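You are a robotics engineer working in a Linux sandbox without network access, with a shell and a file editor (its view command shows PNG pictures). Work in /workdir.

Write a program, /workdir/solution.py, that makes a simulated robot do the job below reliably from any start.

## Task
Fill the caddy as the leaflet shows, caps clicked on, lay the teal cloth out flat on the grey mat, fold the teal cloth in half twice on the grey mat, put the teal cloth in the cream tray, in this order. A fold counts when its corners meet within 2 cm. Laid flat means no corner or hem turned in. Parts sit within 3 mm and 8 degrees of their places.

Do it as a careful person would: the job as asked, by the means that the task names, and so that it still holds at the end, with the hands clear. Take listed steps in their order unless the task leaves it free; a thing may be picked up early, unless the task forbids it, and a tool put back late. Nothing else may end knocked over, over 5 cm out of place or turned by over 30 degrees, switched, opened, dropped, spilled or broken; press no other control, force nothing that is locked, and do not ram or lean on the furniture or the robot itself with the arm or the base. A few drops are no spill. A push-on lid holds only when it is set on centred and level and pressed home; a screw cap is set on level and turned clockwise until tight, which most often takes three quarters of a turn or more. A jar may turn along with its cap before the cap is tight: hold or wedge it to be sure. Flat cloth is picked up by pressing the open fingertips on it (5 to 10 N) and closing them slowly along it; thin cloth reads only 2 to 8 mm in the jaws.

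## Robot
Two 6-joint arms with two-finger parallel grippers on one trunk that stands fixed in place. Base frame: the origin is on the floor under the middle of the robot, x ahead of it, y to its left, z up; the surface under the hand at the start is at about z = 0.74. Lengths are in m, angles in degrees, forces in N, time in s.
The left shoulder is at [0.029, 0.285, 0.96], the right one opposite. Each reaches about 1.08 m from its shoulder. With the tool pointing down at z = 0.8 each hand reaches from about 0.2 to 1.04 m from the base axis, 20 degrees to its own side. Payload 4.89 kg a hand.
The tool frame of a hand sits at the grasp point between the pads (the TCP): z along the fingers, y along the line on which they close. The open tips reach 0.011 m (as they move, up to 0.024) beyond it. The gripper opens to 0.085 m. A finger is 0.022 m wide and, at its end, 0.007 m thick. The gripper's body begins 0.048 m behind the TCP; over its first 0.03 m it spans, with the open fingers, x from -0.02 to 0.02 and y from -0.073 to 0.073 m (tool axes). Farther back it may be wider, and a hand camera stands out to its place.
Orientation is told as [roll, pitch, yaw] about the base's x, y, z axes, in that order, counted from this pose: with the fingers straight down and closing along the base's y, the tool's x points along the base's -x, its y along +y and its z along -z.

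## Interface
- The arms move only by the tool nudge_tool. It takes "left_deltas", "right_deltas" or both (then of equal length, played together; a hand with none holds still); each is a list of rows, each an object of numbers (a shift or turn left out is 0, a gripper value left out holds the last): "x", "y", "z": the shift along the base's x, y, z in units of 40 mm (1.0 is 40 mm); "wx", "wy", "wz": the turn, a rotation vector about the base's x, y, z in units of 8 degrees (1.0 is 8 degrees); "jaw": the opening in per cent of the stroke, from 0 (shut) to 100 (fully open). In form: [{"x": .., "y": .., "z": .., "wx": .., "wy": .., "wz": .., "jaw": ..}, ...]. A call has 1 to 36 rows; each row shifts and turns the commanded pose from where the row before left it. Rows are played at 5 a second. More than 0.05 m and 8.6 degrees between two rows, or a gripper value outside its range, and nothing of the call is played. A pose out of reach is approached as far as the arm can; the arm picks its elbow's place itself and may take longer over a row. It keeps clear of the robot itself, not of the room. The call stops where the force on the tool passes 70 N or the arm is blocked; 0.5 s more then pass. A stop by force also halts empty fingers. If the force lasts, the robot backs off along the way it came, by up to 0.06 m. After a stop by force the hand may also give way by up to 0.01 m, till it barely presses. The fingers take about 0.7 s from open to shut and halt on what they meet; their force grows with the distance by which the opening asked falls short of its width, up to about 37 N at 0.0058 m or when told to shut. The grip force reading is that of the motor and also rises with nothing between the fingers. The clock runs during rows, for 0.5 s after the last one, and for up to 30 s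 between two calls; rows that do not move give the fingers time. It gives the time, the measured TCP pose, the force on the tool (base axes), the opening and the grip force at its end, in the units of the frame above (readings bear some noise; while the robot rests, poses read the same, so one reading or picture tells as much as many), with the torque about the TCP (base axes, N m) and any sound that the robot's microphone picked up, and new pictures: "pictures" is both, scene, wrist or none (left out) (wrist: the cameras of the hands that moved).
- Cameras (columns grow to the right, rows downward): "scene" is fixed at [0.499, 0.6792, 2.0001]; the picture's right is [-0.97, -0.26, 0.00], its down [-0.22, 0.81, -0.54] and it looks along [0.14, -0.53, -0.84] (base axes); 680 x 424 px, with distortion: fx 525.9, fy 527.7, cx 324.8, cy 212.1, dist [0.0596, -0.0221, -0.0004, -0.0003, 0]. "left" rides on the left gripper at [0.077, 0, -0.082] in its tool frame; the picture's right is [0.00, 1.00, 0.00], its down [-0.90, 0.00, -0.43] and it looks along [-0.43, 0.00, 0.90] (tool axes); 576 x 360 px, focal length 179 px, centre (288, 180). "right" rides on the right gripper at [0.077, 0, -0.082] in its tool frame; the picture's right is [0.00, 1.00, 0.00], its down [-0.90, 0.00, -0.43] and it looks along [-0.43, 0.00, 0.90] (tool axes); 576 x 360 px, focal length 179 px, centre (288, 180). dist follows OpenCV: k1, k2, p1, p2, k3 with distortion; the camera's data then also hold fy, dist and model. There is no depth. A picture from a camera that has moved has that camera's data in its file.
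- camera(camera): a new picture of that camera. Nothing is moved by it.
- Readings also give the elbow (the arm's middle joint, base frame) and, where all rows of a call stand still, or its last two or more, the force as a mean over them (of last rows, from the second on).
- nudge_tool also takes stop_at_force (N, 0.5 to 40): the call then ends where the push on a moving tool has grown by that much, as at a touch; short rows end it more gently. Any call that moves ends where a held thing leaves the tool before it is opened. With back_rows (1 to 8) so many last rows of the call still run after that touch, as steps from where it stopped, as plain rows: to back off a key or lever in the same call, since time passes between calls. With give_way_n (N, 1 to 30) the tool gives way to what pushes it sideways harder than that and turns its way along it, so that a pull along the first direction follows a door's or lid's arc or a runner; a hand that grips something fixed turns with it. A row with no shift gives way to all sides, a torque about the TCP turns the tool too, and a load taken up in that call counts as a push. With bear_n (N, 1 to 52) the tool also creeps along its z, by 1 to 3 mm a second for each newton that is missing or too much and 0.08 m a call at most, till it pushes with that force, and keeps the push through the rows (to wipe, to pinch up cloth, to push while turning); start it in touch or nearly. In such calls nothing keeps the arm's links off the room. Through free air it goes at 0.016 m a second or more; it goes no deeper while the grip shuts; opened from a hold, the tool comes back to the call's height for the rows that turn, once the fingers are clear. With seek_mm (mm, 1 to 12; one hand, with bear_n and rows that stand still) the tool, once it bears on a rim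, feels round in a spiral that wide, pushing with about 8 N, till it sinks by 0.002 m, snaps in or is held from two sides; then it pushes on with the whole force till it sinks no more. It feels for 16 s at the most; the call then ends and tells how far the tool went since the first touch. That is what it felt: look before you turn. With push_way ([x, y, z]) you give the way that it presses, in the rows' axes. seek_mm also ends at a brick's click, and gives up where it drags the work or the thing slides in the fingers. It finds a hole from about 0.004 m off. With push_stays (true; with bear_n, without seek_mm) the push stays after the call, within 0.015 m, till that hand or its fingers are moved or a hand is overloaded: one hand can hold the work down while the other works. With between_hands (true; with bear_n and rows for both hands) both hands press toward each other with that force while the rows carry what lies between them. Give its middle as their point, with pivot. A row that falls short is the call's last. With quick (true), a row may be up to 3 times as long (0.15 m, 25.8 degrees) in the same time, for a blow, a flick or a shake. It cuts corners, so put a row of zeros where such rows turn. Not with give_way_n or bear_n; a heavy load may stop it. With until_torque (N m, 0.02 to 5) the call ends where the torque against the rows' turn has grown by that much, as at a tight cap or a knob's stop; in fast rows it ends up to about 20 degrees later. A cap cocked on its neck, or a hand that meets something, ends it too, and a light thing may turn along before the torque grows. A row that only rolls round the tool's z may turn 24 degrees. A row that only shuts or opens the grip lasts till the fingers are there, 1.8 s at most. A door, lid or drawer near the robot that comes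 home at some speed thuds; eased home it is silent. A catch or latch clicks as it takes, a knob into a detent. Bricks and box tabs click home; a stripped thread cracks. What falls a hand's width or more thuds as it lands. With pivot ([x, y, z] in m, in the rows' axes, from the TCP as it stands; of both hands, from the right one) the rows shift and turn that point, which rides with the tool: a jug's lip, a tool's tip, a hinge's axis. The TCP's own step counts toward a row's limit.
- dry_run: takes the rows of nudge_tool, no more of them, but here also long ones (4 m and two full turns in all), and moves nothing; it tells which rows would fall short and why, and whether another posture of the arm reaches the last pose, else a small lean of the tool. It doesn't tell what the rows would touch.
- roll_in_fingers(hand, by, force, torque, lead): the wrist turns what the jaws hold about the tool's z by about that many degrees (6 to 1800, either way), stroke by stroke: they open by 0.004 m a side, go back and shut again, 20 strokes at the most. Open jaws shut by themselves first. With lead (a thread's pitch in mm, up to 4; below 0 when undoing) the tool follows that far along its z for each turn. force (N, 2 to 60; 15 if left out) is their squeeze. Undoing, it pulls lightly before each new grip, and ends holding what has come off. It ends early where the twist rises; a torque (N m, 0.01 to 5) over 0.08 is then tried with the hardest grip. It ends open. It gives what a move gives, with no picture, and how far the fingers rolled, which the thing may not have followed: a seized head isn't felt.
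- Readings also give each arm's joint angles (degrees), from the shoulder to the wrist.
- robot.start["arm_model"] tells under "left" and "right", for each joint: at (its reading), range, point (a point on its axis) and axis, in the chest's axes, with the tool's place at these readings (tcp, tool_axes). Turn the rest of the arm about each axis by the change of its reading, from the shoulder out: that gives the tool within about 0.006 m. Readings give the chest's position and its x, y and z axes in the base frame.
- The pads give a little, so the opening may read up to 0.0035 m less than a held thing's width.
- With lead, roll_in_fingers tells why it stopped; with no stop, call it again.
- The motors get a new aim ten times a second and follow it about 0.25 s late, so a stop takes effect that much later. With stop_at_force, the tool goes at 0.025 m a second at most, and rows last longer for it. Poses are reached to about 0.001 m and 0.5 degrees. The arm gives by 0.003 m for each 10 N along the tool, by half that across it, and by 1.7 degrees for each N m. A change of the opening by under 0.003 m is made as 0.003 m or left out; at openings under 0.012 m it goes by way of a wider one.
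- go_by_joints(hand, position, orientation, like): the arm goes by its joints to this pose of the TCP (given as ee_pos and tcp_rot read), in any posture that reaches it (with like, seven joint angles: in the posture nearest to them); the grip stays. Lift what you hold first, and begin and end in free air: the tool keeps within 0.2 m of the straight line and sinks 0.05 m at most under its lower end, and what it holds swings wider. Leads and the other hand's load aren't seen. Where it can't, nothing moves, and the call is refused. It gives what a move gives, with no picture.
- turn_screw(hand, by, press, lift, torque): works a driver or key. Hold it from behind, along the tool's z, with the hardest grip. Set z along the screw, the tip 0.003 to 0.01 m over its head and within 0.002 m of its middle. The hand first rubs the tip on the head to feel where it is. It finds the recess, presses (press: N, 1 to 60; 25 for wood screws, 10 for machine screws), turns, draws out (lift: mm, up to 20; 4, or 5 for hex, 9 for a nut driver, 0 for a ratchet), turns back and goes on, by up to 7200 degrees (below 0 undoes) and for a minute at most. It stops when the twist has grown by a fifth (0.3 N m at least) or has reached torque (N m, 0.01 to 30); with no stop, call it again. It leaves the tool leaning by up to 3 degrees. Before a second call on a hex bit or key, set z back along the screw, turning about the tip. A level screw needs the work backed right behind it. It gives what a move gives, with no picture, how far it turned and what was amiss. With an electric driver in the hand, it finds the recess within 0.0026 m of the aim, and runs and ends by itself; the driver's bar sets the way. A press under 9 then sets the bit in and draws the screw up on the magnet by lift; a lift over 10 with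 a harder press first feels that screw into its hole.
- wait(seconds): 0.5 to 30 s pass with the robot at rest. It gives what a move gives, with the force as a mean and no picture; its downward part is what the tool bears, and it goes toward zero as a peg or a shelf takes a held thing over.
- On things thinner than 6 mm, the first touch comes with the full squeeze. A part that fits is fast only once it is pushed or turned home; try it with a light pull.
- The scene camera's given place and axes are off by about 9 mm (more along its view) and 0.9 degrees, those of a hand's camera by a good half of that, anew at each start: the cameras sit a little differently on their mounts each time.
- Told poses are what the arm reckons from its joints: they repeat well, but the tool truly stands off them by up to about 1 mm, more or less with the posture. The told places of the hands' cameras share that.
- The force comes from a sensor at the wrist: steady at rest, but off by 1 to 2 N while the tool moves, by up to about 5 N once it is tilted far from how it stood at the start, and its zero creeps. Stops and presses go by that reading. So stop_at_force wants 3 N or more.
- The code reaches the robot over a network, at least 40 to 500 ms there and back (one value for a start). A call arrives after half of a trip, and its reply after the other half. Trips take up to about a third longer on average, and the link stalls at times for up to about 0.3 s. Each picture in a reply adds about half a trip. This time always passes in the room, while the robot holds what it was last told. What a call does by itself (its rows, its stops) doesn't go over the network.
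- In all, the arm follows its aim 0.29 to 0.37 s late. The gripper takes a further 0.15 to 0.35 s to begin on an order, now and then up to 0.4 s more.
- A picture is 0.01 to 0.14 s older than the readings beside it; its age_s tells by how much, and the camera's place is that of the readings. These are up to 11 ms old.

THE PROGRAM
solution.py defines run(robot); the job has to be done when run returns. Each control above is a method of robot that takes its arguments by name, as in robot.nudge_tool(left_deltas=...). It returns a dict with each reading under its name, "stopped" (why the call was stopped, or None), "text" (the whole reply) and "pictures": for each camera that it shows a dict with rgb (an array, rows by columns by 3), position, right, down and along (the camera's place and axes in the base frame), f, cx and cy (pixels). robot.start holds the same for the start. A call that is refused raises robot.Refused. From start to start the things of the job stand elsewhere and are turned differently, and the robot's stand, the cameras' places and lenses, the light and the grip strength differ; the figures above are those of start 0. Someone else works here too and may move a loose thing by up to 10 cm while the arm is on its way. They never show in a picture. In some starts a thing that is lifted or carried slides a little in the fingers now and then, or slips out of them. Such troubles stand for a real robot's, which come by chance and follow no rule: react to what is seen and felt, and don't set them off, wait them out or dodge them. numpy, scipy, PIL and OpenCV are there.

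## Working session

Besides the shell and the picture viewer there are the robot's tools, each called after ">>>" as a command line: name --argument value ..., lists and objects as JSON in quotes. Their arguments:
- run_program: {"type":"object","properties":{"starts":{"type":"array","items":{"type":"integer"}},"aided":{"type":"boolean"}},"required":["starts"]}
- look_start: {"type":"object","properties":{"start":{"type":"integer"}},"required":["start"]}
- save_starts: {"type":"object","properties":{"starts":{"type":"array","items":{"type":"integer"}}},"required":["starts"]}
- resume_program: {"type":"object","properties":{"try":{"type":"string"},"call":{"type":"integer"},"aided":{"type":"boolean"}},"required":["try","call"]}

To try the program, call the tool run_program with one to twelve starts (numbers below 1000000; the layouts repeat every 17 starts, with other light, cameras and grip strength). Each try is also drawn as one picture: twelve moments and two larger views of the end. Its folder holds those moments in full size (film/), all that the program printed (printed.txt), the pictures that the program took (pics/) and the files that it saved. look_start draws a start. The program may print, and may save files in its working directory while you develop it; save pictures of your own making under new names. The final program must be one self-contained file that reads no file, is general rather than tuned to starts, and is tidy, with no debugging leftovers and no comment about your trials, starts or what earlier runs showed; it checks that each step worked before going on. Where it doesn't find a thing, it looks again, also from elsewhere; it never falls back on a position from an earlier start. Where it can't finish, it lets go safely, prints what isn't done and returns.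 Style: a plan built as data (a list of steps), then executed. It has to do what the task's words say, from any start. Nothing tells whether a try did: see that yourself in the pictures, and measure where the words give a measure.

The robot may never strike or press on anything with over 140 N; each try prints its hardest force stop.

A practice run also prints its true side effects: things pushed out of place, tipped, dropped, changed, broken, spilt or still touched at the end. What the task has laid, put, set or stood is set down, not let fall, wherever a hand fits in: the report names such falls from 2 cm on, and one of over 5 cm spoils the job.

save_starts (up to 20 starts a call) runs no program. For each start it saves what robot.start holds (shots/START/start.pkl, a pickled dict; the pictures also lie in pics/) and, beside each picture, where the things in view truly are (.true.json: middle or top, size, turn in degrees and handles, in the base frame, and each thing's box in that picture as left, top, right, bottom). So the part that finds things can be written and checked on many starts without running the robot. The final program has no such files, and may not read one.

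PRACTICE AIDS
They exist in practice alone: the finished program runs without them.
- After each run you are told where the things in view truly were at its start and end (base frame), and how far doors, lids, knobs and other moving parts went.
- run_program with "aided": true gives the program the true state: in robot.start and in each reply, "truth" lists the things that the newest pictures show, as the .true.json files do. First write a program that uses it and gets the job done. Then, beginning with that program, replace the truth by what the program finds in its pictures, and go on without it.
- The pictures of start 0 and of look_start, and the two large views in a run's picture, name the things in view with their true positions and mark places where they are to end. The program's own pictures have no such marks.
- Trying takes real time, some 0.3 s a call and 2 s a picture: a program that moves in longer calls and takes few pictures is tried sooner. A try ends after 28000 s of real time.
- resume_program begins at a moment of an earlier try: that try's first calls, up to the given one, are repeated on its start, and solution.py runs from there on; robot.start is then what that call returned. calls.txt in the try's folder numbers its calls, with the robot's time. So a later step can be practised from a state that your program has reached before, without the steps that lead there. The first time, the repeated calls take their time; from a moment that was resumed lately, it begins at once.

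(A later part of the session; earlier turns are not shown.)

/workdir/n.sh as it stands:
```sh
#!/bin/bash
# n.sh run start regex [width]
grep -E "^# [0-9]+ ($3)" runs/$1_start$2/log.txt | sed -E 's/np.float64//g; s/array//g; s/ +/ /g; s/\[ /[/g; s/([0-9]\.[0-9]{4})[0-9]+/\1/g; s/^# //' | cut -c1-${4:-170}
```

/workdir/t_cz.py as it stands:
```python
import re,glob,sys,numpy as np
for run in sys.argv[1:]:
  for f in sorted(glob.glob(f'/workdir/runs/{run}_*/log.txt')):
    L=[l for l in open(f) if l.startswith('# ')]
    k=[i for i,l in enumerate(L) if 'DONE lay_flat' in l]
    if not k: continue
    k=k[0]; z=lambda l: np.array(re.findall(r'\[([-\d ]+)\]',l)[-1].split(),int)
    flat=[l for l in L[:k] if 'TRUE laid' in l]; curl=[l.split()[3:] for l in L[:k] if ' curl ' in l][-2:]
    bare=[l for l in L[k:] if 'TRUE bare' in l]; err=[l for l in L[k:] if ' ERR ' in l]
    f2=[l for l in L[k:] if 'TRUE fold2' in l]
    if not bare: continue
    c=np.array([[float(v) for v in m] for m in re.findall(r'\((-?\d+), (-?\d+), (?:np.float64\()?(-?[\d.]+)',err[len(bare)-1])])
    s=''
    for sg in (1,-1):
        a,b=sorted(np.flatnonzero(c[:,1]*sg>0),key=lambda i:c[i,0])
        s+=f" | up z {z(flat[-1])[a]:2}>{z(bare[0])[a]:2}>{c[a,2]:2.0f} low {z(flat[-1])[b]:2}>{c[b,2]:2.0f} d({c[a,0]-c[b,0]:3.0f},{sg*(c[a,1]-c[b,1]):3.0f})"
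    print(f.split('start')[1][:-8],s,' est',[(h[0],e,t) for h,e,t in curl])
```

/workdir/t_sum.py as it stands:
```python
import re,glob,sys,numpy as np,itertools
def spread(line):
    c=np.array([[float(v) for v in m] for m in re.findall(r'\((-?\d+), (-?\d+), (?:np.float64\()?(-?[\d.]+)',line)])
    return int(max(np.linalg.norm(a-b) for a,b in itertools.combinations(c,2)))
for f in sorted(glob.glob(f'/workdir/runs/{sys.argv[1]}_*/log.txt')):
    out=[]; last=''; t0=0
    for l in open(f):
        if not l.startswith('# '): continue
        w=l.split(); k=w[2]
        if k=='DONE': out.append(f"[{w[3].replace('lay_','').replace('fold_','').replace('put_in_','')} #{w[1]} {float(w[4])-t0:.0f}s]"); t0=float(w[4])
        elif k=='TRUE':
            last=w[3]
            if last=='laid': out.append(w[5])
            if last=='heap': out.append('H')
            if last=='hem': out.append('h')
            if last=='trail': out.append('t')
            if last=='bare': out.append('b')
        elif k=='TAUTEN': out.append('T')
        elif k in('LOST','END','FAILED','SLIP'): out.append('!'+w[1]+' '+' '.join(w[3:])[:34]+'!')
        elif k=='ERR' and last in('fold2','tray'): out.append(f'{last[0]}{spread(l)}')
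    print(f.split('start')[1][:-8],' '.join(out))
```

>>> run_program --starts '[95,96,97,98,99,100,101,102,103,104,105,106]' --aided true

```text
start 95: the program ran to its end; ended at 470 s after 240 calls; force stops 0; side effects: none; picture: runs/055_start95/film.png
truly, at the start (base frame, m): screen spray bottle middle [0.743, -0.486, 0.782], turned 3.0 degrees; alcohol bottle middle [0.676, -0.164, 0.777], turned -158.0 degrees; lens polish bottle middle [0.702, -0.321, 0.773], turned 51.0 degrees; swab tube middle [0.689, -0.421, 0.767], turned 135.0 degrees; air blower middle [0.522, -0.279, 0.781], turned -37.0 degrees; lens brush middle [0.606, -0.316, 0.775], turned 105.0 degrees; cleaning putty pot middle [0.595, -0.215, 0.761], turned -142.0 degrees; blue bottle cap middle [0.598, -0.396, 0.75], turned -140.0 degrees; red bottle cap middle [0.542, -0.376, 0.75], turned 25.0 degrees; green bottle cap middle [0.581, -0.151, 0.75], turned -156.0 degrees; teal cloth middle [0.611, 0.397, 0.763], its own corners [[0.53, 0.443, 0.763], [0.61, 0.407, 0.741], [0.709, 0.412, 0.744], [0.563, 0.445, 0.756]], 20% lying open; grey mat top [0.733, 0.065, 0.742], turned -90.0 degrees; cream tray top [0.98, 0.382, 0.744], turned -105.0 degrees; cleaning caddy middle [0.816, -0.275, 0.75], turned -90.0 degrees
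truly, at the end (base frame, m): screen spray bottle middle [0.743, -0.486, 0.782], turned 3.0 degrees; alcohol bottle middle [0.676, -0.164, 0.777], turned -158.0 degrees; lens polish bottle middle [0.702, -0.321, 0.773], turned 51.0 degrees; swab tube middle [0.689, -0.421, 0.767], turned 135.0 degrees; air blower middle [0.522, -0.279, 0.781], turned -37.0 degrees; cleaning putty pot middle [0.595, -0.215, 0.761], turned -142.0 degrees; blue bottle cap middle [0.598, -0.396, 0.75], turned -140.0 degrees; red bottle cap middle [0.542, -0.376, 0.75], turned 25.0 degrees; green bottle cap middle [0.581, -0.151, 0.75], turned -156.0 degrees; teal cloth middle [0.711, 0.075, 0.745], its own corners [[0.592, -0.038, 0.743], [0.59, -0.028, 0.754], [0.87, 0.058, 0.752], [0.873, 0.054, 0.743]], 52% lying open; grey mat top [0.733, 0.065, 0.742], turned -90.0 degrees; cream tray top [0.98, 0.382, 0.744], turned -105.0 degrees; leaflet middle [1.079, -0.158, 0.873], turned -90.0 degrees; cleaning caddy middle [0.816, -0.275, 0.75], turned -90.0 degrees; cream tray middle [0.98, 0.382, 0.751], turned -105.0 degrees
real 1287

start 96: the program ran to its end; ended at 571 s after 301 calls; force stops 0; side effects: none; picture: runs/055_start96/film.png
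truly, at the start (base frame, m): screen spray bottle middle [0.7, -0.586, 0.782], turned -35.0 degrees; alcohol bottle middle [0.651, -0.313, 0.777], turned 171.0 degrees; lens polish bottle middle [0.716, -0.273, 0.773], turned -83.0 degrees; swab tube middle [0.742, -0.363, 0.767], turned -75.0 degrees; air blower middle [0.689, -0.46, 0.781], turned -130.0 degrees; lens brush middle [0.581, -0.341, 0.775], turned -168.0 degrees; cleaning putty pot middle [0.6, -0.249, 0.761], turned -60.0 degrees; blue bottle cap middle [0.681, -0.382, 0.75], turned 131.0 degrees; red bottle cap middle [0.637, -0.562, 0.75], turned -72.0 degrees; green bottle cap middle [0.745, -0.528, 0.75], turned 98.0 degrees; teal cloth middle [0.676, 0.227, 0.757], its own corners [[0.62, 0.321, 0.756], [0.665, 0.268, 0.741], [0.751, 0.184, 0.741], [0.668, 0.302, 0.758]], 26% lying open; grey mat top [0.783, -0.035, 0.742], turned -90.0 degrees; cream tray top [0.943, 0.332, 0.744], turned -80.0 degrees; cleaning caddy middle [0.866, -0.375, 0.75], turned -90.0 degrees; cream tray middle [0.943, 0.332, 0.751], turned -80.0 degrees
truly, at the end (base frame, m): screen spray bottle middle [0.7, -0.586, 0.782], turned -35.0 degrees; alcohol bottle middle [0.651, -0.313, 0.777], turned 171.0 degrees; lens polish bottle middle [0.716, -0.273, 0.773], turned -83.0 degrees; swab tube middle [0.742, -0.363, 0.767], turned -75.0 degrees; air blower middle [0.689, -0.46, 0.781], turned -130.0 degrees; lens brush middle [0.581, -0.341, 0.775], turned -168.0 degrees; cleaning putty pot middle [0.6, -0.249, 0.761], turned -60.0 degrees; blue bottle cap middle [0.681, -0.382, 0.75], turned 131.0 degrees; red bottle cap middle [0.637, -0.562, 0.75], turned -72.0 degrees; green bottle cap middle [0.745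, -0.528, 0.75], turned 98.0 degrees; teal cloth middle [0.929, 0.328, 0.749], its own corners [[0.88, 0.244, 0.746], [0.866, 0.247, 0.745], [0.858, 0.27, 0.75], [0.876, 0.254, 0.745]], 28% lying open; grey mat top [0.783, -0.035, 0.742], turned -90.0 degrees; cream tray top [0.943, 0.332, 0.744], turned -80.0 degrees; cream tray middle [0.943, 0.332, 0.751], turned -80.0 degrees; cleaning caddy middle [0.866, -0.375, 0.75], turned -90.0 degrees
real 1595

start 97: the program ran to its end; ended at 513 s after 288 calls; force stops 0; side effects: sc brush on the floor; picture: runs/055_start97/film.png
truly, at the start (base frame, m): screen spray bottle middle [0.728, -0.409, 0.782], turned 172.0 degrees; alcohol bottle middle [0.74, -0.166, 0.777], turned -139.0 degrees; lens polish bottle middle [0.574, -0.242, 0.773], turned -117.0 degrees; swab tube middle [0.606, -0.501, 0.767], turned -85.0 degrees; air blower middle [0.876, -0.454, 0.781], turned -71.0 degrees; lens brush middle [0.579, -0.025, 0.775], turned 119.0 degrees; cleaning putty pot middle [0.631, -0.217, 0.761], turned 17.0 degrees; blue bottle cap middle [0.642, -0.291, 0.75], turned -170.0 degrees; red bottle cap middle [0.665, -0.375, 0.75], turned 179.0 degrees; green bottle cap middle [0.711, -0.305, 0.75], turned 47.0 degrees; teal cloth middle [0.636, 0.337, 0.758], its own corners [[0.553, 0.402, 0.742], [0.619, 0.356, 0.741], [0.725, 0.313, 0.741], [0.572, 0.396, 0.756]], 21% lying open; grey mat top [0.783, 0.065, 0.742], turned -90.0 degrees; cream tray top [0.974, 0.402, 0.744], turned -107.0 degrees; cleaning caddy middle [0.866, -0.275, 0.75], turned -90.0 degrees
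truly, at the end (base frame, m): screen spray bottle middle [0.728, -0.409, 0.782], turned 172.0 degrees; alcohol bottle middle [0.74, -0.166, 0.777], turned -139.0 degrees; lens polish bottle middle [0.574, -0.242, 0.773], turned -117.0 degrees; swab tube middle [0.606, -0.501, 0.767], turned -85.0 degrees; air blower middle [0.876, -0.454, 0.781], turned -71.0 degrees; lens brush middle [0.319, -0.028, 0.011], turned -89.0 degrees; cleaning putty pot middle [0.631, -0.217, 0.761], turned 17.0 degrees; blue bottle cap middle [0.642, -0.291, 0.75], turned -170.0 degrees; red bottle cap middle [0.665, -0.375, 0.75], turned 179.0 degrees; green bottle cap middle [0.711, -0.305, 0.75], turned 47.0 degrees; teal cloth middle [0.968, 0.402, 0.749], its own corners [[1.019, 0.328, 0.76], [1.015, 0.314, 0.761], [1.015, 0.313, 0.749], [1.012, 0.314, 0.747]], 26% lying open; grey mat top [0.783, 0.065, 0.742], turned -90.0 degrees; cream tray top [0.974, 0.402, 0.744], turned -107.0 degrees; cream tray middle [0.974, 0.402, 0.751], turned -107.0 degrees; cleaning caddy middle [0.866, -0.275, 0.75], turned -90.0 degrees; leaflet middle [1.077, -0.188, 0.873], turned -101.0 degrees
real 1490

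start 98: the program ran to its end; ended at 651 s after 334 calls; force stops 0; side effects: none; picture: runs/055_start98/film.png
truly, at the start (base frame, m): screen spray bottle middle [0.668, -0.242, 0.782], turned 90.0 degrees; alcohol bottle middle [0.757, -0.372, 0.777], turned -80.0 degrees; lens polish bottle middle [0.649, -0.372, 0.773], turned 21.0 degrees; swab tube middle [0.741, -0.273, 0.767], turned 17.0 degrees; air blower middle [0.659, -0.438, 0.781], turned 119.0 degrees; lens brush middle [0.601, -0.247, 0.775], turned -72.0 degrees; cleaning putty pot middle [0.728, -0.201, 0.761], turned 1.0 degrees; blue bottle cap middle [0.745, -0.474, 0.75], turned -136.0 degrees; red bottle cap middle [0.671, -0.522, 0.75], turned 97.0 degrees; green bottle cap middle [0.631, -0.297, 0.75], turned 46.0 degrees; teal cloth middle [0.683, 0.37, 0.763], its own corners [[0.605, 0.44, 0.754], [0.67, 0.415, 0.741], [0.772, 0.302, 0.741], [0.664, 0.441, 0.759]], 16% lying open; grey mat top [0.783, 0.015, 0.742], turned -90.0 degrees; cream tray top [0.915, 0.338, 0.744], turned -91.0 degrees
truly, at the end (base frame, m): screen spray bottle middle [0.668, -0.242, 0.782], turned 90.0 degrees; alcohol bottle middle [0.757, -0.372, 0.777], turned -80.0 degrees; lens polish bottle middle [0.649, -0.372, 0.773], turned 21.0 degrees; swab tube middle [0.741, -0.273, 0.767], turned 17.0 degrees; air blower middle [0.659, -0.438, 0.781], turned 119.0 degrees; lens brush middle [0.601, -0.247, 0.775], turned -72.0 degrees; cleaning putty pot middle [0.728, -0.201, 0.761], turned 1.0 degrees; blue bottle cap middle [0.745, -0.474, 0.75], turned -136.0 degrees; red bottle cap middle [0.671, -0.522, 0.75], turned 97.0 degrees; green bottle cap middle [0.631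, -0.297, 0.75], turned 46.0 degrees; teal cloth middle [0.906, 0.34, 0.748], its own corners [[0.837, 0.272, 0.747], [0.83, 0.274, 0.757], [0.834, 0.271, 0.754], [0.839, 0.277, 0.745]], 27% lying open; grey mat top [0.783, 0.015, 0.742], turned -90.0 degrees; cream tray top [0.915, 0.338, 0.744], turned -91.0 degrees; cream tray middle [0.915, 0.338, 0.751], turned -91.0 degrees; cleaning caddy middle [0.866, -0.325, 0.75], turned -90.0 degrees
real 1941

start 99: the program ran to its end; ended at 419 s after 243 calls; force stops 0; side effects: none; picture: runs/055_start99/film.png
truly, at the start (base frame, m): screen spray bottle middle [0.678, -0.398, 0.782], turned -91.0 degrees; alcohol bottle middle [0.641, -0.214, 0.777], turned 58.0 degrees; lens polish bottle middle [0.582, -0.369, 0.773], turned 125.0 degrees; swab tube middle [0.714, -0.17, 0.767], turned 81.0 degrees; air blower middle [0.655, -0.486, 0.781], turned -39.0 degrees; lens brush middle [0.665, -0.164, 0.775], turned 32.0 degrees; cleaning putty pot middle [0.524, -0.178, 0.761], turned -19.0 degrees; blue bottle cap middle [0.711, -0.317, 0.75], turned 133.0 degrees; red bottle cap middle [0.551, -0.25, 0.75], turned -120.0 degrees; green bottle cap middle [0.581, -0.182, 0.75], turned 171.0 degrees; teal cloth middle [0.605, 0.377, 0.768], its own corners [[0.522, 0.433, 0.754], [0.607, 0.398, 0.741], [0.68, 0.398, 0.741], [0.551, 0.402, 0.77]], 18% lying open; grey mat top [0.733, 0.065, 0.742], turned -90.0 degrees; cream tray top [0.879, 0.39, 0.744], turned -88.0 degrees; cleaning caddy middle [0.816, -0.275, 0.75], turned -90.0 degrees; leaflet middle [1.071, -0.177, 0.873], turned -93.0 degrees
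truly, at the end (base frame, m): screen spray bottle middle [0.678, -0.398, 0.782], turned -91.0 degrees; alcohol bottle middle [0.641, -0.214, 0.777], turned 58.0 degrees; swab tube middle [0.714, -0.17, 0.767], turned 81.0 degrees; air blower middle [0.655, -0.486, 0.781], turned -39.0 degrees; lens brush middle [0.665, -0.164, 0.775], turned 32.0 degrees; cleaning putty pot middle [0.524, -0.178, 0.761], turned -19.0 degrees; blue bottle cap middle [0.711, -0.317, 0.75], turned 133.0 degrees; red bottle cap middle [0.551, -0.25, 0.75], turned -120.0 degrees; green bottle cap middle [0.581, -0.182, 0.75], turned 171.0 degrees; teal cloth middle [0.707, 0.085, 0.746], its own corners [[0.871, 0.048, 0.743], [0.598, -0.04, 0.743], [0.58, 0.007, 0.76], [0.851, 0.103, 0.749]], 54% lying open; grey mat top [0.733, 0.065, 0.742], turned -90.0 degrees; cream tray top [0.879, 0.39, 0.744], turned -88.0 degrees; leaflet middle [1.071, -0.177, 0.873], turned -93.0 degrees; cream tray middle [0.879, 0.39, 0.751], turned -88.0 degrees; cleaning caddy middle [0.816, -0.275, 0.75], turned -90.0 degrees
real 1190

start 100: the program ran to its end; ended at 389 s after 226 calls; force stops 0; side effects: sc alcohol on the floor; picture: runs/055_start100/film.png
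truly, at the start (base frame, m): screen spray bottle middle [0.516, -0.259, 0.782], turned 153.0 degrees; alcohol bottle middle [0.475, -0.084, 0.777], turned 68.0 degrees; lens polish bottle middle [0.594, -0.261, 0.773], turned -44.0 degrees; swab tube middle [0.649, -0.192, 0.767], turned 93.0 degrees; air blower middle [0.717, -0.451, 0.781], turned -179.0 degrees; lens brush middle [0.558, -0.411, 0.775], turned -10.0 degrees; cleaning putty pot middle [0.575, -0.472, 0.761], turned 35.0 degrees; blue bottle cap middle [0.665, -0.3, 0.75], turned 0.0 degrees; red bottle cap middle [0.572, -0.205, 0.75], turned -3.0 degrees; green bottle cap middle [0.584, -0.162, 0.75], turned -105.0 degrees; teal cloth middle [0.571, 0.354, 0.757], its own corners [[0.522, 0.441, 0.771], [0.562, 0.385, 0.741], [0.692, 0.29, 0.747], [0.561, 0.446, 0.745]], 28% lying open; grey mat top [0.683, 0.065, 0.742], turned -90.0 degrees; cream tray top [0.846, 0.427, 0.744], turned -86.0 degrees; cleaning caddy middle [0.766, -0.275, 0.75], turned -90.0 degrees; cream tray middle [0.846, 0.427, 0.751], turned -86.0 degrees
truly, at the end (base frame, m): screen spray bottle middle [0.516, -0.259, 0.782], turned 153.0 degrees; alcohol bottle middle [0.329, -0.094, 0.015], turned 90.0 degrees; lens polish bottle middle [0.594, -0.261, 0.773], turned -44.0 degrees; swab tube middle [0.649, -0.192, 0.767], turned 93.0 degrees; air blower middle [0.717, -0.451, 0.781], turned -179.0 degrees; lens brush middle [0.558, -0.411, 0.775], turned -10.0 degrees; cleaning putty pot middle [0.575, -0.472, 0.761], turned 35.0 degrees; blue bottle cap middle [0.665, -0.3, 0.75], turned 0.0 degrees; red bottle cap middle [0.572, -0.205, 0.75], turned -3.0 degrees; green bottle cap middle [0.584, -0.162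, 0.75], turned -105.0 degrees; teal cloth middle [0.835, 0.425, 0.749], its own corners [[0.918, 0.379, 0.754], [0.903, 0.35, 0.749], [0.91, 0.351, 0.746], [0.901, 0.361, 0.745]], 26% lying open; grey mat top [0.683, 0.065, 0.742], turned -90.0 degrees; cream tray top [0.846, 0.427, 0.744], turned -86.0 degrees; cream tray middle [0.846, 0.427, 0.751], turned -86.0 degrees; cleaning caddy middle [0.766, -0.275, 0.75], turned -90.0 degrees
real 1067

start 101: the program ran to its end; ended at 437 s after 242 calls; force stops 0; side effects: none; picture: runs/055_start101/film.png
truly, at the start (base frame, m): screen spray bottle middle [0.4, -0.202, 0.782], turned 111.0 degrees; alcohol bottle middle [0.39, -0.542, 0.777], turned 146.0 degrees; lens polish bottle middle [0.33, -0.411, 0.773], turned -72.0 degrees; swab tube middle [0.537, -0.507, 0.767], turned 158.0 degrees; air blower middle [0.447, -0.273, 0.781], turned 55.0 degrees; lens brush middle [0.607, -0.514, 0.775], turned -146.0 degrees; cleaning putty pot middle [0.455, -0.348, 0.761], turned -37.0 degrees; blue bottle cap middle [0.315, -0.317, 0.75], turned 83.0 degrees; red bottle cap middle [0.287, -0.209, 0.75], turned -22.0 degrees; green bottle cap middle [0.336, -0.254, 0.75], turned -61.0 degrees; teal cloth middle [0.345, 0.333, 0.761], its own corners [[0.3, 0.419, 0.748], [0.362, 0.371, 0.741], [0.435, 0.283, 0.745], [0.291, 0.372, 0.749]], 20% lying open; grey mat top [0.483, 0.015, 0.742], turned -90.0 degrees; cream tray top [0.646, 0.337, 0.744], turned -107.0 degrees; cleaning caddy middle [0.566, -0.325, 0.75], turned -90.0 degrees; leaflet middle [0.808, -0.093, 0.873], turned -87.0 degrees; cream tray middle [0.646, 0.337, 0.751], turned -107.0 degrees
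truly, at the end (base frame, m): screen spray bottle middle [0.4, -0.202, 0.782], turned 111.0 degrees; alcohol bottle middle [0.39, -0.542, 0.777], turned 146.0 degrees; lens polish bottle middle [0.33, -0.411, 0.773], turned -72.0 degrees; swab tube middle [0.537, -0.507, 0.767], turned 158.0 degrees; air blower middle [0.447, -0.273, 0.781], turned 55.0 degrees; lens brush middle [0.607, -0.514, 0.775], turned -146.0 degrees; cleaning putty pot middle [0.455, -0.348, 0.761], turned -37.0 degrees; blue bottle cap middle [0.315, -0.317, 0.75], turned 83.0 degrees; red bottle cap middle [0.287, -0.209, 0.75], turned -22.0 degrees; green bottle cap middle [0.336, -0.254, 0.75], turned -61.0 degrees; teal cloth middle [0.641, 0.344, 0.748], its own corners [[0.564, 0.304, 0.764], [0.559, 0.297, 0.745], [0.559, 0.294, 0.746], [0.55, 0.296, 0.745]], 27% lying open; grey mat top [0.483, 0.015, 0.742], turned -90.0 degrees; cream tray top [0.646, 0.337, 0.744], turned -107.0 degrees; cream tray middle [0.646, 0.337, 0.751], turned -107.0 degrees; cleaning caddy middle [0.566, -0.325, 0.75], turned -90.0 degrees
real 1353

start 102: the program ran to its end; ended at 825 s after 432 calls; force stops 0; side effects: none; picture: runs/055_start102/film.png
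truly, at the start (base frame, m): screen spray bottle middle [0.654, -0.381, 0.782], turned 124.0 degrees; alcohol bottle middle [0.73, -0.501, 0.777], turned -164.0 degrees; lens polish bottle middle [0.801, -0.609, 0.773], turned 133.0 degrees; swab tube middle [0.616, -0.478, 0.767], turned 176.0 degrees; air blower middle [0.594, -0.42, 0.781], turned 178.0 degrees; lens brush middle [0.623, -0.571, 0.775], turned 166.0 degrees; cleaning putty pot middle [0.713, -0.3, 0.761], turned -2.0 degrees; blue bottle cap middle [0.676, -0.571, 0.75], turned -111.0 degrees; red bottle cap middle [0.653, -0.275, 0.75], turned -124.0 degrees; green bottle cap middle [0.721, -0.375, 0.75], turned 146.0 degrees; teal cloth middle [0.644, 0.278, 0.756], its own corners [[0.587, 0.367, 0.769], [0.637, 0.315, 0.741], [0.737, 0.243, 0.741], [0.649, 0.371, 0.741]], 27% lying open; grey mat top [0.783, -0.035, 0.742], turned -90.0 degrees; cream tray top [0.931, 0.306, 0.744], turned -95.0 degrees; cleaning caddy middle [0.866, -0.375, 0.75], turned -90.0 degrees
truly, at the end (base frame, m): screen spray bottle middle [0.654, -0.381, 0.782], turned 124.0 degrees; alcohol bottle middle [0.73, -0.501, 0.777], turned -164.0 degrees; lens polish bottle middle [0.801, -0.609, 0.773], turned 133.0 degrees; swab tube middle [0.616, -0.478, 0.767], turned 176.0 degrees; air blower middle [0.594, -0.42, 0.781], turned 178.0 degrees; lens brush middle [0.623, -0.571, 0.775], turned 166.0 degrees; cleaning putty pot middle [0.713, -0.3, 0.761], turned -2.0 degrees; blue bottle cap middle [0.676, -0.571, 0.75], turned -111.0 degrees; red bottle cap middle [0.653, -0.275, 0.75], turned -124.0 degrees; green bottle cap middle [0.721, -0.375, 0.75], turned 146.0 degrees; teal cloth middle [0.927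, 0.297, 0.749], its own corners [[0.846, 0.232, 0.745], [0.848, 0.245, 0.754], [0.852, 0.242, 0.745], [0.854, 0.229, 0.745]], 26% lying open; grey mat top [0.783, -0.035, 0.742], turned -90.0 degrees; cream tray top [0.931, 0.306, 0.744], turned -95.0 degrees; cream tray middle [0.931, 0.306, 0.751], turned -95.0 degrees; cleaning caddy middle [0.866, -0.375, 0.75], turned -90.0 degrees
real 2280

start 103: the program ran to its end; ended at 581 s after 271 calls; force stops 0; side effects: none; picture: runs/055_start103/film.png
truly, at the start (base frame, m): screen spray bottle middle [0.72, -0.309, 0.782], turned -141.0 degrees; alcohol bottle middle [0.753, -0.386, 0.777], turned 63.0 degrees; lens polish bottle middle [0.852, -0.617, 0.773], turned -88.0 degrees; swab tube middle [0.757, -0.55, 0.767], turned -73.0 degrees; air blower middle [0.771, -0.476, 0.781], turned 168.0 degrees; lens brush middle [0.827, -0.538, 0.775], turned 104.0 degrees; cleaning putty pot middle [0.82, -0.338, 0.761], turned -85.0 degrees; blue bottle cap middle [0.784, -0.614, 0.75], turned -25.0 degrees; red bottle cap middle [0.69, -0.569, 0.75], turned -149.0 degrees; green bottle cap middle [0.668, -0.312, 0.75], turned 175.0 degrees; teal cloth middle [0.767, 0.227, 0.765], its own corners [[0.713, 0.309, 0.766], [0.773, 0.249, 0.741], [0.869, 0.161, 0.745], [0.732, 0.287, 0.782]], 20% lying open; grey mat top [0.883, -0.085, 0.742], turned -90.0 degrees; cream tray top [1.049, 0.277, 0.744], turned -102.0 degrees
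truly, at the end (base frame, m): screen spray bottle middle [0.72, -0.309, 0.782], turned -141.0 degrees; alcohol bottle middle [0.753, -0.386, 0.777], turned 63.0 degrees; lens polish bottle middle [0.852, -0.617, 0.773], turned -88.0 degrees; swab tube middle [0.757, -0.55, 0.767], turned -73.0 degrees; air blower middle [0.771, -0.476, 0.781], turned 168.0 degrees; lens brush middle [0.827, -0.538, 0.775], turned 104.0 degrees; cleaning putty pot middle [0.82, -0.338, 0.761], turned -85.0 degrees; blue bottle cap middle [0.784, -0.614, 0.75], turned -25.0 degrees; red bottle cap middle [0.69, -0.569, 0.75], turned -149.0 degrees; green bottle cap middle [0.668, -0.312, 0.75], turned 175.0 degrees; teal cloth middle [0.864, -0.041, 0.745], its own corners [[1.028, -0.023, 0.749], [1.007, -0.032, 0.757], [0.743, 0.069, 0.748], [0.746, 0.069, 0.746]], 51% lying open; grey mat top [0.883, -0.085, 0.742], turned -90.0 degrees; cream tray top [1.049, 0.277, 0.744], turned -102.0 degrees; leaflet middle [1.208, -0.147, 0.873], turned -88.0 degrees; cream tray middle [1.049, 0.277, 0.751], turned -102.0 degrees; cleaning caddy middle [0.966, -0.425, 0.75], turned -90.0 degrees
real 1592

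start 104: the program ran to its end; ended at 405 s after 222 calls; force stops 0; side effects: none; picture: runs/055_start104/film.png
truly, at the start (base frame, m): screen spray bottle middle [0.646, -0.407, 0.782], turned -18.0 degrees; alcohol bottle middle [0.717, -0.392, 0.777], turned 152.0 degrees; lens polish bottle middle [0.716, -0.291, 0.773], turned -61.0 degrees; swab tube middle [0.741, -0.19, 0.767], turned 85.0 degrees; air blower middle [0.65, -0.312, 0.781], turned 30.0 degrees; lens brush middle [0.824, -0.183, 0.775], turned -124.0 degrees; cleaning putty pot middle [0.663, -0.191, 0.761], turned 73.0 degrees; blue bottle cap middle [0.903, -0.496, 0.75], turned -165.0 degrees; red bottle cap middle [0.752, -0.46, 0.75], turned 34.0 degrees; green bottle cap middle [0.803, -0.252, 0.75], turned -170.0 degrees; teal cloth middle [0.736, 0.403, 0.758], its own corners [[0.654, 0.459, 0.766], [0.722, 0.438, 0.741], [0.812, 0.332, 0.742], [0.713, 0.489, 0.744]], 23% lying open; grey mat top [0.833, 0.065, 0.742], turned -90.0 degrees; cream tray top [0.995, 0.4, 0.744], turned -98.0 degrees; cleaning caddy middle [0.916, -0.275, 0.75], turned -90.0 degrees
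truly, at the end (base frame, m): screen spray bottle middle [0.646, -0.407, 0.782], turned -18.0 degrees; alcohol bottle middle [0.717, -0.392, 0.777], turned 152.0 degrees; lens polish bottle middle [0.716, -0.291, 0.773], turned -61.0 degrees; swab tube middle [0.741, -0.19, 0.767], turned 85.0 degrees; air blower middle [0.65, -0.312, 0.781], turned 30.0 degrees; lens brush middle [0.824, -0.183, 0.775], turned -124.0 degrees; cleaning putty pot middle [0.663, -0.191, 0.761], turned 73.0 degrees; blue bottle cap middle [0.903, -0.496, 0.75], turned -165.0 degrees; red bottle cap middle [0.752, -0.46, 0.75], turned 34.0 degrees; green bottle cap middle [0.803, -0.252, 0.75], turned -170.0 degrees; teal cloth middle [0.989, 0.4, 0.748], its own corners [[1.053, 0.333, 0.745], [1.05, 0.328, 0.753], [1.059, 0.322, 0.754], [1.054, 0.324, 0.746]], 27% lying open; grey mat top [0.833, 0.065, 0.742], turned -90.0 degrees; cream tray top [0.995, 0.4, 0.744], turned -98.0 degrees; cream tray middle [0.995, 0.4, 0.751], turned -98.0 degrees; cleaning caddy middle [0.916, -0.275, 0.75], turned -90.0 degrees
real 1253

start 105: the program ran to its end; ended at 504 s after 312 calls; force stops 0; side effects: none; picture: runs/055_start105/film.png
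truly, at the start (base frame, m): screen spray bottle middle [0.772, -0.375, 0.782], turned 143.0 degrees; alcohol bottle middle [0.736, -0.279, 0.777], turned 78.0 degrees; lens polish bottle middle [0.691, -0.362, 0.773], turned 37.0 degrees; swab tube middle [0.892, -0.569, 0.767], turned -48.0 degrees; air blower middle [0.727, -0.447, 0.781], turned -86.0 degrees; lens brush middle [0.683, -0.307, 0.775], turned -26.0 degrees; cleaning putty pot middle [0.629, -0.23, 0.761], turned 98.0 degrees; blue bottle cap middle [0.744, -0.524, 0.75], turned -5.0 degrees; red bottle cap middle [0.817, -0.449, 0.75], turned 125.0 degrees; green bottle cap middle [0.637, -0.335, 0.75], turned -133.0 degrees; teal cloth middle [0.73, 0.28, 0.765], its own corners [[0.668, 0.359, 0.746], [0.735, 0.299, 0.741], [0.822, 0.249, 0.742], [0.703, 0.343, 0.765]], 18% lying open; grey mat top [0.833, -0.035, 0.742], turned -90.0 degrees; cream tray top [1.031, 0.293, 0.744], turned -89.0 degrees; cleaning caddy middle [0.916, -0.375, 0.75], turned -90.0 degrees
truly, at the end (base frame, m): screen spray bottle middle [0.772, -0.375, 0.782], turned 143.0 degrees; alcohol bottle middle [0.736, -0.279, 0.777], turned 78.0 degrees; lens polish bottle middle [0.691, -0.362, 0.773], turned 37.0 degrees; swab tube middle [0.892, -0.569, 0.767], turned -48.0 degrees; air blower middle [0.727, -0.447, 0.781], turned -86.0 degrees; lens brush middle [0.683, -0.307, 0.775], turned -26.0 degrees; cleaning putty pot middle [0.629, -0.23, 0.761], turned 98.0 degrees; blue bottle cap middle [0.744, -0.524, 0.75], turned -5.0 degrees; red bottle cap middle [0.817, -0.449, 0.75], turned 125.0 degrees; green bottle cap middle [0.637, -0.335, 0.75], turned -133.0 degrees; teal cloth middle [0.815, -0.042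, 0.745], its own corners [[0.977, -0.023, 0.743], [0.972, -0.029, 0.755], [0.697, 0.065, 0.749], [0.697, 0.071, 0.745]], 51% lying open; grey mat top [0.833, -0.035, 0.742], turned -90.0 degrees; cream tray top [1.031, 0.293, 0.744], turned -89.0 degrees; leaflet middle [1.164, -0.127, 0.873], turned -91.0 degrees; cleaning caddy middle [0.916, -0.375, 0.75], turned -90.0 degrees; cream tray middle [1.031, 0.293, 0.751], turned -89.0 degrees
real 1430

start 106: the program ran to its end; ended at 476 s after 242 calls; force stops 0; side effects: none; picture: runs/055_start106/film.png
truly, at the start (base frame, m): screen spray bottle middle [0.605, -0.544, 0.782], turned -16.0 degrees; alcohol bottle middle [0.644, -0.381, 0.777], turned 86.0 degrees; lens polish bottle middle [0.634, -0.454, 0.773], turned 63.0 degrees; swab tube middle [0.633, -0.329, 0.767], turned 48.0 degrees; air blower middle [0.554, -0.341, 0.781], turned 177.0 degrees; lens brush middle [0.701, -0.357, 0.775], turned -13.0 degrees; cleaning putty pot middle [0.705, -0.259, 0.761], turned 42.0 degrees; blue bottle cap middle [0.798, -0.481, 0.75], turned -111.0 degrees; red bottle cap middle [0.539, -0.264, 0.75], turned -1.0 degrees; green bottle cap middle [0.638, -0.216, 0.75], turned 46.0 degrees; teal cloth middle [0.581, 0.278, 0.766], its own corners [[0.528, 0.359, 0.77], [0.591, 0.319, 0.741], [0.659, 0.253, 0.744], [0.553, 0.341, 0.765]], 18% lying open; grey mat top [0.733, 0.015, 0.742], turned -90.0 degrees; cream tray top [0.863, 0.361, 0.744], turned -89.0 degrees; cream tray middle [0.863, 0.361, 0.751], turned -89.0 degrees; cleaning caddy middle [0.816, -0.325, 0.75], turned -90.0 degrees
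truly, at the end (base frame, m): screen spray bottle middle [0.605, -0.544, 0.782], turned -16.0 degrees; alcohol bottle middle [0.644, -0.381, 0.777], turned 86.0 degrees; lens polish bottle middle [0.634, -0.454, 0.773], turned 63.0 degrees; swab tube middle [0.633, -0.329, 0.767], turned 48.0 degrees; air blower middle [0.554, -0.341, 0.781], turned 177.0 degrees; lens brush middle [0.701, -0.357, 0.775], turned -13.0 degrees; cleaning putty pot middle [0.705, -0.259, 0.761], turned 42.0 degrees; blue bottle cap middle [0.798, -0.481, 0.75], turned -111.0 degrees; red bottle cap middle [0.539, -0.264, 0.75], turned -1.0 degrees; green bottle cap middle [0.638, -0.216, 0.75], turned 46.0 degrees; teal cloth middle [0.713, -0.008, 0.747], its own corners [[0.862, -0.002, 0.759], [0.872, 0.041, 0.745], [0.586, 0.093, 0.747], [0.581, 0.059, 0.763]], 54% lying open; grey mat top [0.733, 0.015, 0.742], turned -90.0 degrees; cream tray top [0.863, 0.361, 0.744], turned -89.0 degrees; leaflet middle [1.028, -0.244, 0.873], turned -98.0 degrees; cream tray middle [0.863, 0.361, 0.751], turned -89.0 degrees; cleaning caddy middle [0.816, -0.325, 0.75], turned -90.0 degrees
real 1341
```

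```bash
cd /workdir; python3 t_sum.py 055; python3 t_cz.py 055; grep -h "# .* curl " runs/055_*/log.txt | awk '{print $6,$5}' | sort -n | awk '{printf "%s:%s ",$1,$2}'; echo; for s in 95 99 103 105 106; do echo == $s; ./n.sh 055 $s 'strip|slides|gaps|HANG|END' 150 | tail -12; done
```

```text
100 0.28 H t t 1.0 [flat #124 216s] [once #141 37s] b b b b f15 [again #193 79s] [packet_closeups #197 8s] f15 f15 f24 f26 f27 f33 t33 [tray #226 50s]
101 0.2 H t t t 0.98 T 1.0 [flat #157 293s] [once #174 39s] b b f24 [again #209 50s] [packet_closeups #213 8s] f24 f26 f25 f26 f25 f25 t25 [tray #242 46s]
102 0.27 H t t t t t t t 0.99 h 1.0 [flat #339 666s] [once #356 39s] b b b f12 [again #399 65s] [packet_closeups #403 8s] f12 f12 f13 f12 f15 f19 t20 [tray #432 47s]
103 0.2 H t t 0.93 h 0.93 h !144 the hand doesn't get to the cloth! 0.93 h !150 the hand doesn't get to the cloth! 0.93 h 0.88 h 0.97 T 0.98 [flat #250 531s] [once #267 44s] b !271 Lost("the hand doesn't get to the !
104 0.23 H t t 1.0 T 1.0 [flat #137 248s] [once #154 43s] b b f16 [again #189 58s] [packet_closeups #193 8s] f16 f16 f15 f15 f15 f15 t15 [tray #222 48s]
105 0.18 H t t t t 0.99 T 0.91 h 0.98 T 1.0 [flat #234 392s] [once #258 47s] b b b b b b b !312 Lost("the layers don't slide on ea!
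106 0.18 H t t 0.86 h 0.98 T 1.0 [flat #171 350s] [once #195 55s] b b b b b !242 Lost('the first fold is askew')!
95 0.2 H t t t t 0.99 T 1.0 [flat #172 353s] [once #189 42s] b b b b b b b !240 Lost("the layers don't slide on ea!
96 0.26 H t t t t 0.97 h 1.0 T 1.0 [flat #208 404s] [once #225 41s] b b b f18 [again #268 68s] [packet_closeups #272 8s] f18 f21 f28 f29 f30 f33 t33 [tray #301 49s]
97 0.21 H t t t 1.0 T 1.0 h 1.0 [flat #203 366s] [once #220 40s] b b f18 [again #255 52s] [packet_closeups #259 8s] f18 f18 f20 f19 f18 f20 t19 [tray #288 46s]
98 0.16 H t t t t t 0.96 h 1.0 [flat #249 495s] [once #266 40s] b b f16 [again #301 59s] [packet_closeups #305 9s] f16 f16 f15 f15 f15 f15 t15 [tray #334 47s]
99 0.18 H t t 0.8 h 0.98 T 0.99 [flat #170 311s] [once #187 38s] b b b b b b b !243 Lost("the layers don't slide on ea!
100  | up z  1> 4> 5 low  1> 5 d( -8, -5) | up z  1> 4> 5 low  9> 1 d( -8, -0)  est [('l', '-5.3', '1'), ('r', '-3.2', '1')]
101  | up z 12>14>16 low  7> 1 d(-13, -1) | up z  4> 9> 9 low  1> 9 d( -6, -1)  est [('l', '8.7', '13'), ('r', '5.6', '7')]
102  | up z  1> 3> 3 low  7> 1 d( -6,  0) | up z  2> 6> 7 low  1> 3 d( -4, -1)  est [('l', '-3.5', '1'), ('r', '-3.5', '2')]
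103  | up z  1> 6> 6 low  1> 4 d( -1,  3) | up z 12>15>15 low  1> 7 d(-15,-17)  est [('l', '-2.4', '1'), ('r', '7.2', '12')]
104  | up z 12>15>16 low  1>11 d(-15, -1) | up z  1> 3> 4 low  1> 3 d( -9, -1)  est [('l', '9.6', '12'), ('r', '-1.6', '1')]
105  | up z  6> 8> 7 low  1> 3 d( -6, -1) | up z 10>11>13 low  3> 1 d( -8, -3)  est [('l', '5.6', '6'), ('r', '8.3', '11')]
106  | up z  6> 7>20 low  1> 3 d(-31, -6) | up z  2> 3>14 low  1> 1 d(-45,  2)  est [('l', '4.8', '6'), ('r', '-2.0', '1')]
95  | up z  5> 9>10 low 14> 1 d( -5, -2) | up z  7>10>12 low  3> 1 d(-11, -1)  est [('l', '4.9', '6'), ('r', '5.4', '7')]
96  | up z  1> 1> 4 low 10> 1 d( -4,  1) | up z  1> 3> 3 low  1> 1 d( -8, -4)  est [('l', '2.6', '1'), ('r', '-1.9', '1')]
97  | up z  1> 7> 3 low  1> 2 d( -9,  0) | up z  7>13>12 low  1> 9 d(-10, -0)  est [('l', '-0.0', '1'), ('r', '3.3', '7')]
98  | up z  1>12>12 low  1>14 d( -5, -6) | up z 16>19>21 low  3> 2 d(-17, -9)  est [('l', '-8.4', '1'), ('r', '12.7', '16')]
99  | up z  5> 9> 7 low  1> 1 d(-58, -3) | up z  3> 8>18 low  3> 1 d(-50,  5)  est [('l', '3.9', '5'), ('r', '2.5', '3')]
1:-0.0 1:-1.6 1:-1.9 1:-2.0 1:-2.4 1:-2.9 1:-3.2 1:-3.5 1:-4.2 1:-5.3 1:-8.4 1:2.6 2:-3.5 3:2.5 5:3.9 6:4.8 6:4.9 6:5.6 7:3.3 7:4.8 7:5.4 7:5.6 8:7.2 9:7.7 11:8.3 12:7.2 12:9.6 13:8.7 16:12.7 17:13.8 
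== 95
200 strip [0.1493 0.2937 0.15 0.2945] -72.3 bared [9.3333 9. 8.8462] ends [2. 2.4375]
200 slides {'left': ([0.0022, -0.0004]), 'right': ([0.0018, -0.0004])}
208 strip [0.1489 0.2939 0.1492 0.2951] -72.4 bared [7.1111 2.4231 8. ] ends [3. 0.9375]
208 slides {'left': ([-0.005 , 0.0021]), 'right': ([-0.0042, 0.0021])}
216 strip [0.1501 0.2926 0.1515 0.2961] -71.4 bared [12.5 12.5 12.2115] ends [1.1875 5.875 ]
216 slides {'left': ([0.0056, -0.0047]), 'right': ([0.0053, -0.0047])}
224 strip [0.1486 0.2937 0.1502 0.2959] -72.8 bared [4.8704 2.2308 6.8269] ends [4. 0.1875]
224 slides {'left': ([-0.0056, 0.0038]), 'right': ([-0.0039, 0.0038])}
232 strip [0.1511 0.2928 0.151 0.2956] -71.6 bared [12.2037 10.5 11.25 ] ends [1.5 5.9375]
232 slides {'left': ([0.0039, -0.0044]), 'right': ([0.0031, -0.0044])}
240 strip [0.1485 0.2937 0.1495 0.2962] -72.6 bared [5.4815 2.1731 7.5577] ends [4.5 1.375]
240 END Lost("the layers don't slide on each other")
== 99
198 strip [0.1678 0.2909 0.161 0.2945] -70.3 bared [0. 0. 1.4231] ends [0. 1.5]
198 slides {'left': ([-0.0086, -0.0015]), 'right': ([-0.0074, -0.0015])}
207 strip [0.1692 0.294 0.1593 0.2884] -71.8 bared [0. 0. 0.8077] ends [0. 1.1875]
207 slides {'left': ([-0.0084, -0.0012]), 'right': ([-0.0076, -0.0012])}
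216 strip [0.1698 0.2925 0.1552 0.2878] -72.1 bared [0. 0. 2.2885] ends [1. 13.5]
216 slides {'left': ([-0.009 , -0.0125]), 'right': ([-0.007 , -0.0125])}
225 strip [0.1652 0.299 0.1579 0.2819] -74.4 bared [0. 0. 2.06] ends [1. 1.5]
225 slides {'left': ([-0.0089, -0.0005]), 'right': ([-0.0071, -0.0005])}
234 strip [0.1728 0.2989 0.155 0.2824] -74.2 bared [0. 0. 2.] ends [1. 0.]
234 slides {'left': ([-0.0089, 0.001 ]), 'right': ([-0.0071, 0.001 ])}
243 strip [0.1763 0.2981 0.1572 0.2816] -73.7 bared [0. 0. 3.5] ends [1. 1.8125]
243 END Lost("the layers don't slide on each other")
== 103
27 gaps {'left': (0.0032, 2.9)}
45 gaps {'right': (0.0023, 28.7)}
59 gaps {'left': (0.0032, 2.8)}
79 gaps {'right': (0.0023, 5.5)}
115 gaps {'left': (0.0023, 29.1), 'right': (0.0023, 8.6)}
161 gaps {'left': (0.0029, 5.3), 'right': (0.0023, 9.0)}
195 gaps {'left': (0.0029, 7.0), 'right': (0.0023, 7.3)}
260 gaps {'left': (0.0029, 3.1), 'right': (0.002, 28.4)}
270 strip [0.1528 0.2931 0.1437 0.299 ] 70.8 bared [0.2593 2.3519 2.25 ] ends [0.6875 5.5 ]
270 slides {'left': ([-0.0061, -0.0048]), 'right': ([-0.0043, -0.0048])}
271 END Lost("the hand doesn't get to the cloth")
== 105
270 strip [0.1534 0.2912 0.1463 0.2957] 71.1 bared [11.0741 10.8462 7.1731] ends [5.4375 1.5 ]
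270 slides {'left': ([0.0047, 0.0039]), 'right': ([0.0012, 0.0039])}
278 strip [0.1508 0.2906 0.1478 0.2947] 71.2 bared [7.3704 3.6154 5.3846] ends [2. 4.125]
278 slides {'left': ([-0.0025, -0.0021]), 'right': ([-0.0043, -0.0021])}
287 strip [0.1519 0.2928 0.1482 0.295 ] 71.5 bared [9.963 9.2692 7.8846] ends [3.0625 2.1875]
287 slides {'left': ([0.003 , 0.0004]), 'right': ([0.0012, 0.0004])}
296 strip [0.1538 0.2916 0.1464 0.2945] 71.7 bared [5.7407 3.0192 6.6346] ends [2.5 1.6875]
296 slides {'left': ([-0.0044, 0.0008]), 'right': ([-0.0036, 0.0008])}
304 strip [0.1517 0.2926 0.1484 0.2938] 71.6 bared [11.8704 11.0192 11.25 ] ends [2. 3.3125]
304 slides {'left': ([0.0043, -0.0013]), 'right': ([0.0037, -0.0013])}
312 strip [0.1528 0.2927 0.146 0.2964] 71.7 bared [7.8519 7.5 7.6346] ends [2.1875 1.5 ]
312 END Lost("the layers don't slide on each other")
== 106
188 gaps {'left': (0.0023, 32.3)}
198 strip [0.1464 0.2913 0.154 0.3023] 74.2 bared [0. 0. 0.] ends [19.5 0. ]
198 slides {'left': ([-0.008 , 0.0195]), 'right': ([-0.008 , 0.0195])}
206 strip [0.1665 0.2946 0.1546 0.299 ] 74.7 bared [3.2778 3.5 3.5 ] ends [0. 11.5]
206 slides {'left': ([-0.0037, -0.0115]), 'right': ([-0.0035, -0.0115])}
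215 strip [0.1523 0.2955 0.1649 0.2839] 75.2 bared [0. 0. 0.] ends [1.1875 0.6875]
215 slides {'left': ([-0.008 , 0.0005]), 'right': ([-0.008 , 0.0005])}
224 strip [0.1584 0.2945 0.1648 0.2853] 75.8 bared [0. 0. 0.] ends [1.5 1. ]
224 slides {'left': ([-0.008 , 0.0005]), 'right': ([-0.008 , 0.0005])}
233 strip [0.1653 0.2957 0.1687 0.2833] 75.4 bared [0. 0. 0.] ends [1.5 0.4375]
233 slides {'left': ([-0.008 , 0.0011]), 'right': ([-0.008 , 0.0011])}
242 END Lost('the first fold is askew')
```

```bash
cd /workdir && cat sheet.py | head -30; python3 sheet.py 055 'bare+' 7 260 95 99 106 105; for s in 95 99 106; do echo == $s; ./n.sh 055 $s 'DONE|gaps|strip|ERR|quad' 170 | sed -n '/DONE lay_flat/,$p' | head -9; done
```

```text
import sys,glob,logs
import cv2,numpy as np
# sheet.py RUN pattern cols size [starts] : one row (or more) per start
n=int(sys.argv[1]); pat=sys.argv[2]; cols=int(sys.argv[3]); sz=int(sys.argv[4]); only=sys.argv[5:]
ims=[]; flow=pat.endswith('+'); pat=pat.rstrip('+')
for d in logs.runs(n):
    s=d.split('start')[-1]
    if only and s not in only: continue
    fs=sorted(f for p in pat.split(',') for f in glob.glob(d+'/[0-9][0-9][0-9][0-9]_'+p+'.png'))
    for f in fs:
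        im=cv2.imread(f); k=sz/max(im.shape[:2]); im=cv2.resize(im,None,fx=k,fy=k,interpolation=cv2.INTER_AREA); t=np.zeros((sz,sz,3),np.uint8); t[:im.shape[0],:im.shape[1]]=im[:sz,:sz]
        cv2.putText(t,s+' '+f.split('/')[-1][:-4].lstrip('0'),(2,11),0,.4,(0,255,255)); ims.append(t)
    while len(ims)%cols and not flow: ims.append(np.zeros((sz,sz,3),np.uint8))
while len(ims)%cols: ims.append(np.zeros((sz,sz,3),np.uint8))
cv2.imwrite('v/a.png',np.vstack([np.hstack(ims[i:i+cols]) for i in range(0,len(ims),cols)]))
== 95
172 DONE lay_flat 352.7
182 gaps {'left': (0.0029, 8.6), 'right': (0.0023, 15.2)}
189 DONE fold_once 395.1
192 strip [0.1508 0.2939 0.1517 0.2944] -71.7 bared [0. 0. 1.3846] ends [1.375 2.5 ]
192 ERR [(0, -150, (1.0)), (-3, -146, (10.0)), (1, 149, (9.0)), (1, 147, (1.0))]
200 strip [0.1493 0.2937 0.15 0.2945] -72.3 bared [9.3333 9. 8.8462] ends [2. 2.4375]
200 ERR [(6, -149, (1.0)), (-4, -146, (12.0)), (-5, 147, (9.0)), (3, 148, (1.0))]
208 strip [0.1489 0.2939 0.1492 0.2951] -72.4 bared [7.1111 2.4231 8. ] ends [3. 0.9375]
208 ERR [(5, -149, (1.0)), (-4, -146, (12.0)), (-4, 147, (9.0)), (3, 148, (1.0))]
== 99
170 DONE lay_flat 310.7
180 gaps {'left': (0.0028, 7.6), 'right': (0.0028, 2.1)}
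187 DONE fold_once 348.9
190 strip [0.1653 0.2929 0.1623 0.2989] -71.3 bared [3.5 2.7222 2. ] ends [9.5 0. ]
190 ERR [(15, 151, (1.0)), (15, -146, (1.0)), (-16, -149, (8.0)), (-14, 144, (9.0))]
198 strip [0.1678 0.2909 0.161 0.2945] -70.3 bared [0. 0. 1.4231] ends [0. 1.5]
198 ERR [(20, 144, (1.0)), (12, -147, (1.0)), (-18, -144, (8.0)), (-14, 147, (8.0))]
207 strip [0.1692 0.294 0.1593 0.2884] -71.8 bared [0. 0. 0.8077] ends [0. 1.1875]
207 ERR [(16, 144, (1.0)), (20, -146, (1.0)), (-13, -143, (8.0)), (-23, 145, (12.0))]
== 106
171 DONE lay_flat 349.6
182 gaps {'left': (0.0, 26.0), 'right': (0.0023, 13.9)}
188 gaps {'left': (0.0023, 32.3)}
195 DONE fold_once 404.3
198 strip [0.1464 0.2913 0.154 0.3023] 74.2 bared [0. 0. 0.] ends [19.5 0. ]
198 ERR [(-15, -149, (3.0)), (18, -141, (3.0)), (10, 155, (3.0)), (-14, 135, (7.0))]
206 strip [0.1665 0.2946 0.1546 0.299 ] 74.7 bared [3.2778 3.5 3.5 ] ends [0. 11.5]
206 ERR [(-17, -142, (3.0)), (21, -151, (3.0)), (16, 146, (4.0)), (-20, 147, (6.0))]
215 strip [0.1523 0.2955 0.1649 0.2839] 75.2 bared [0. 0. 0.] ends [1.1875 0.6875]
```

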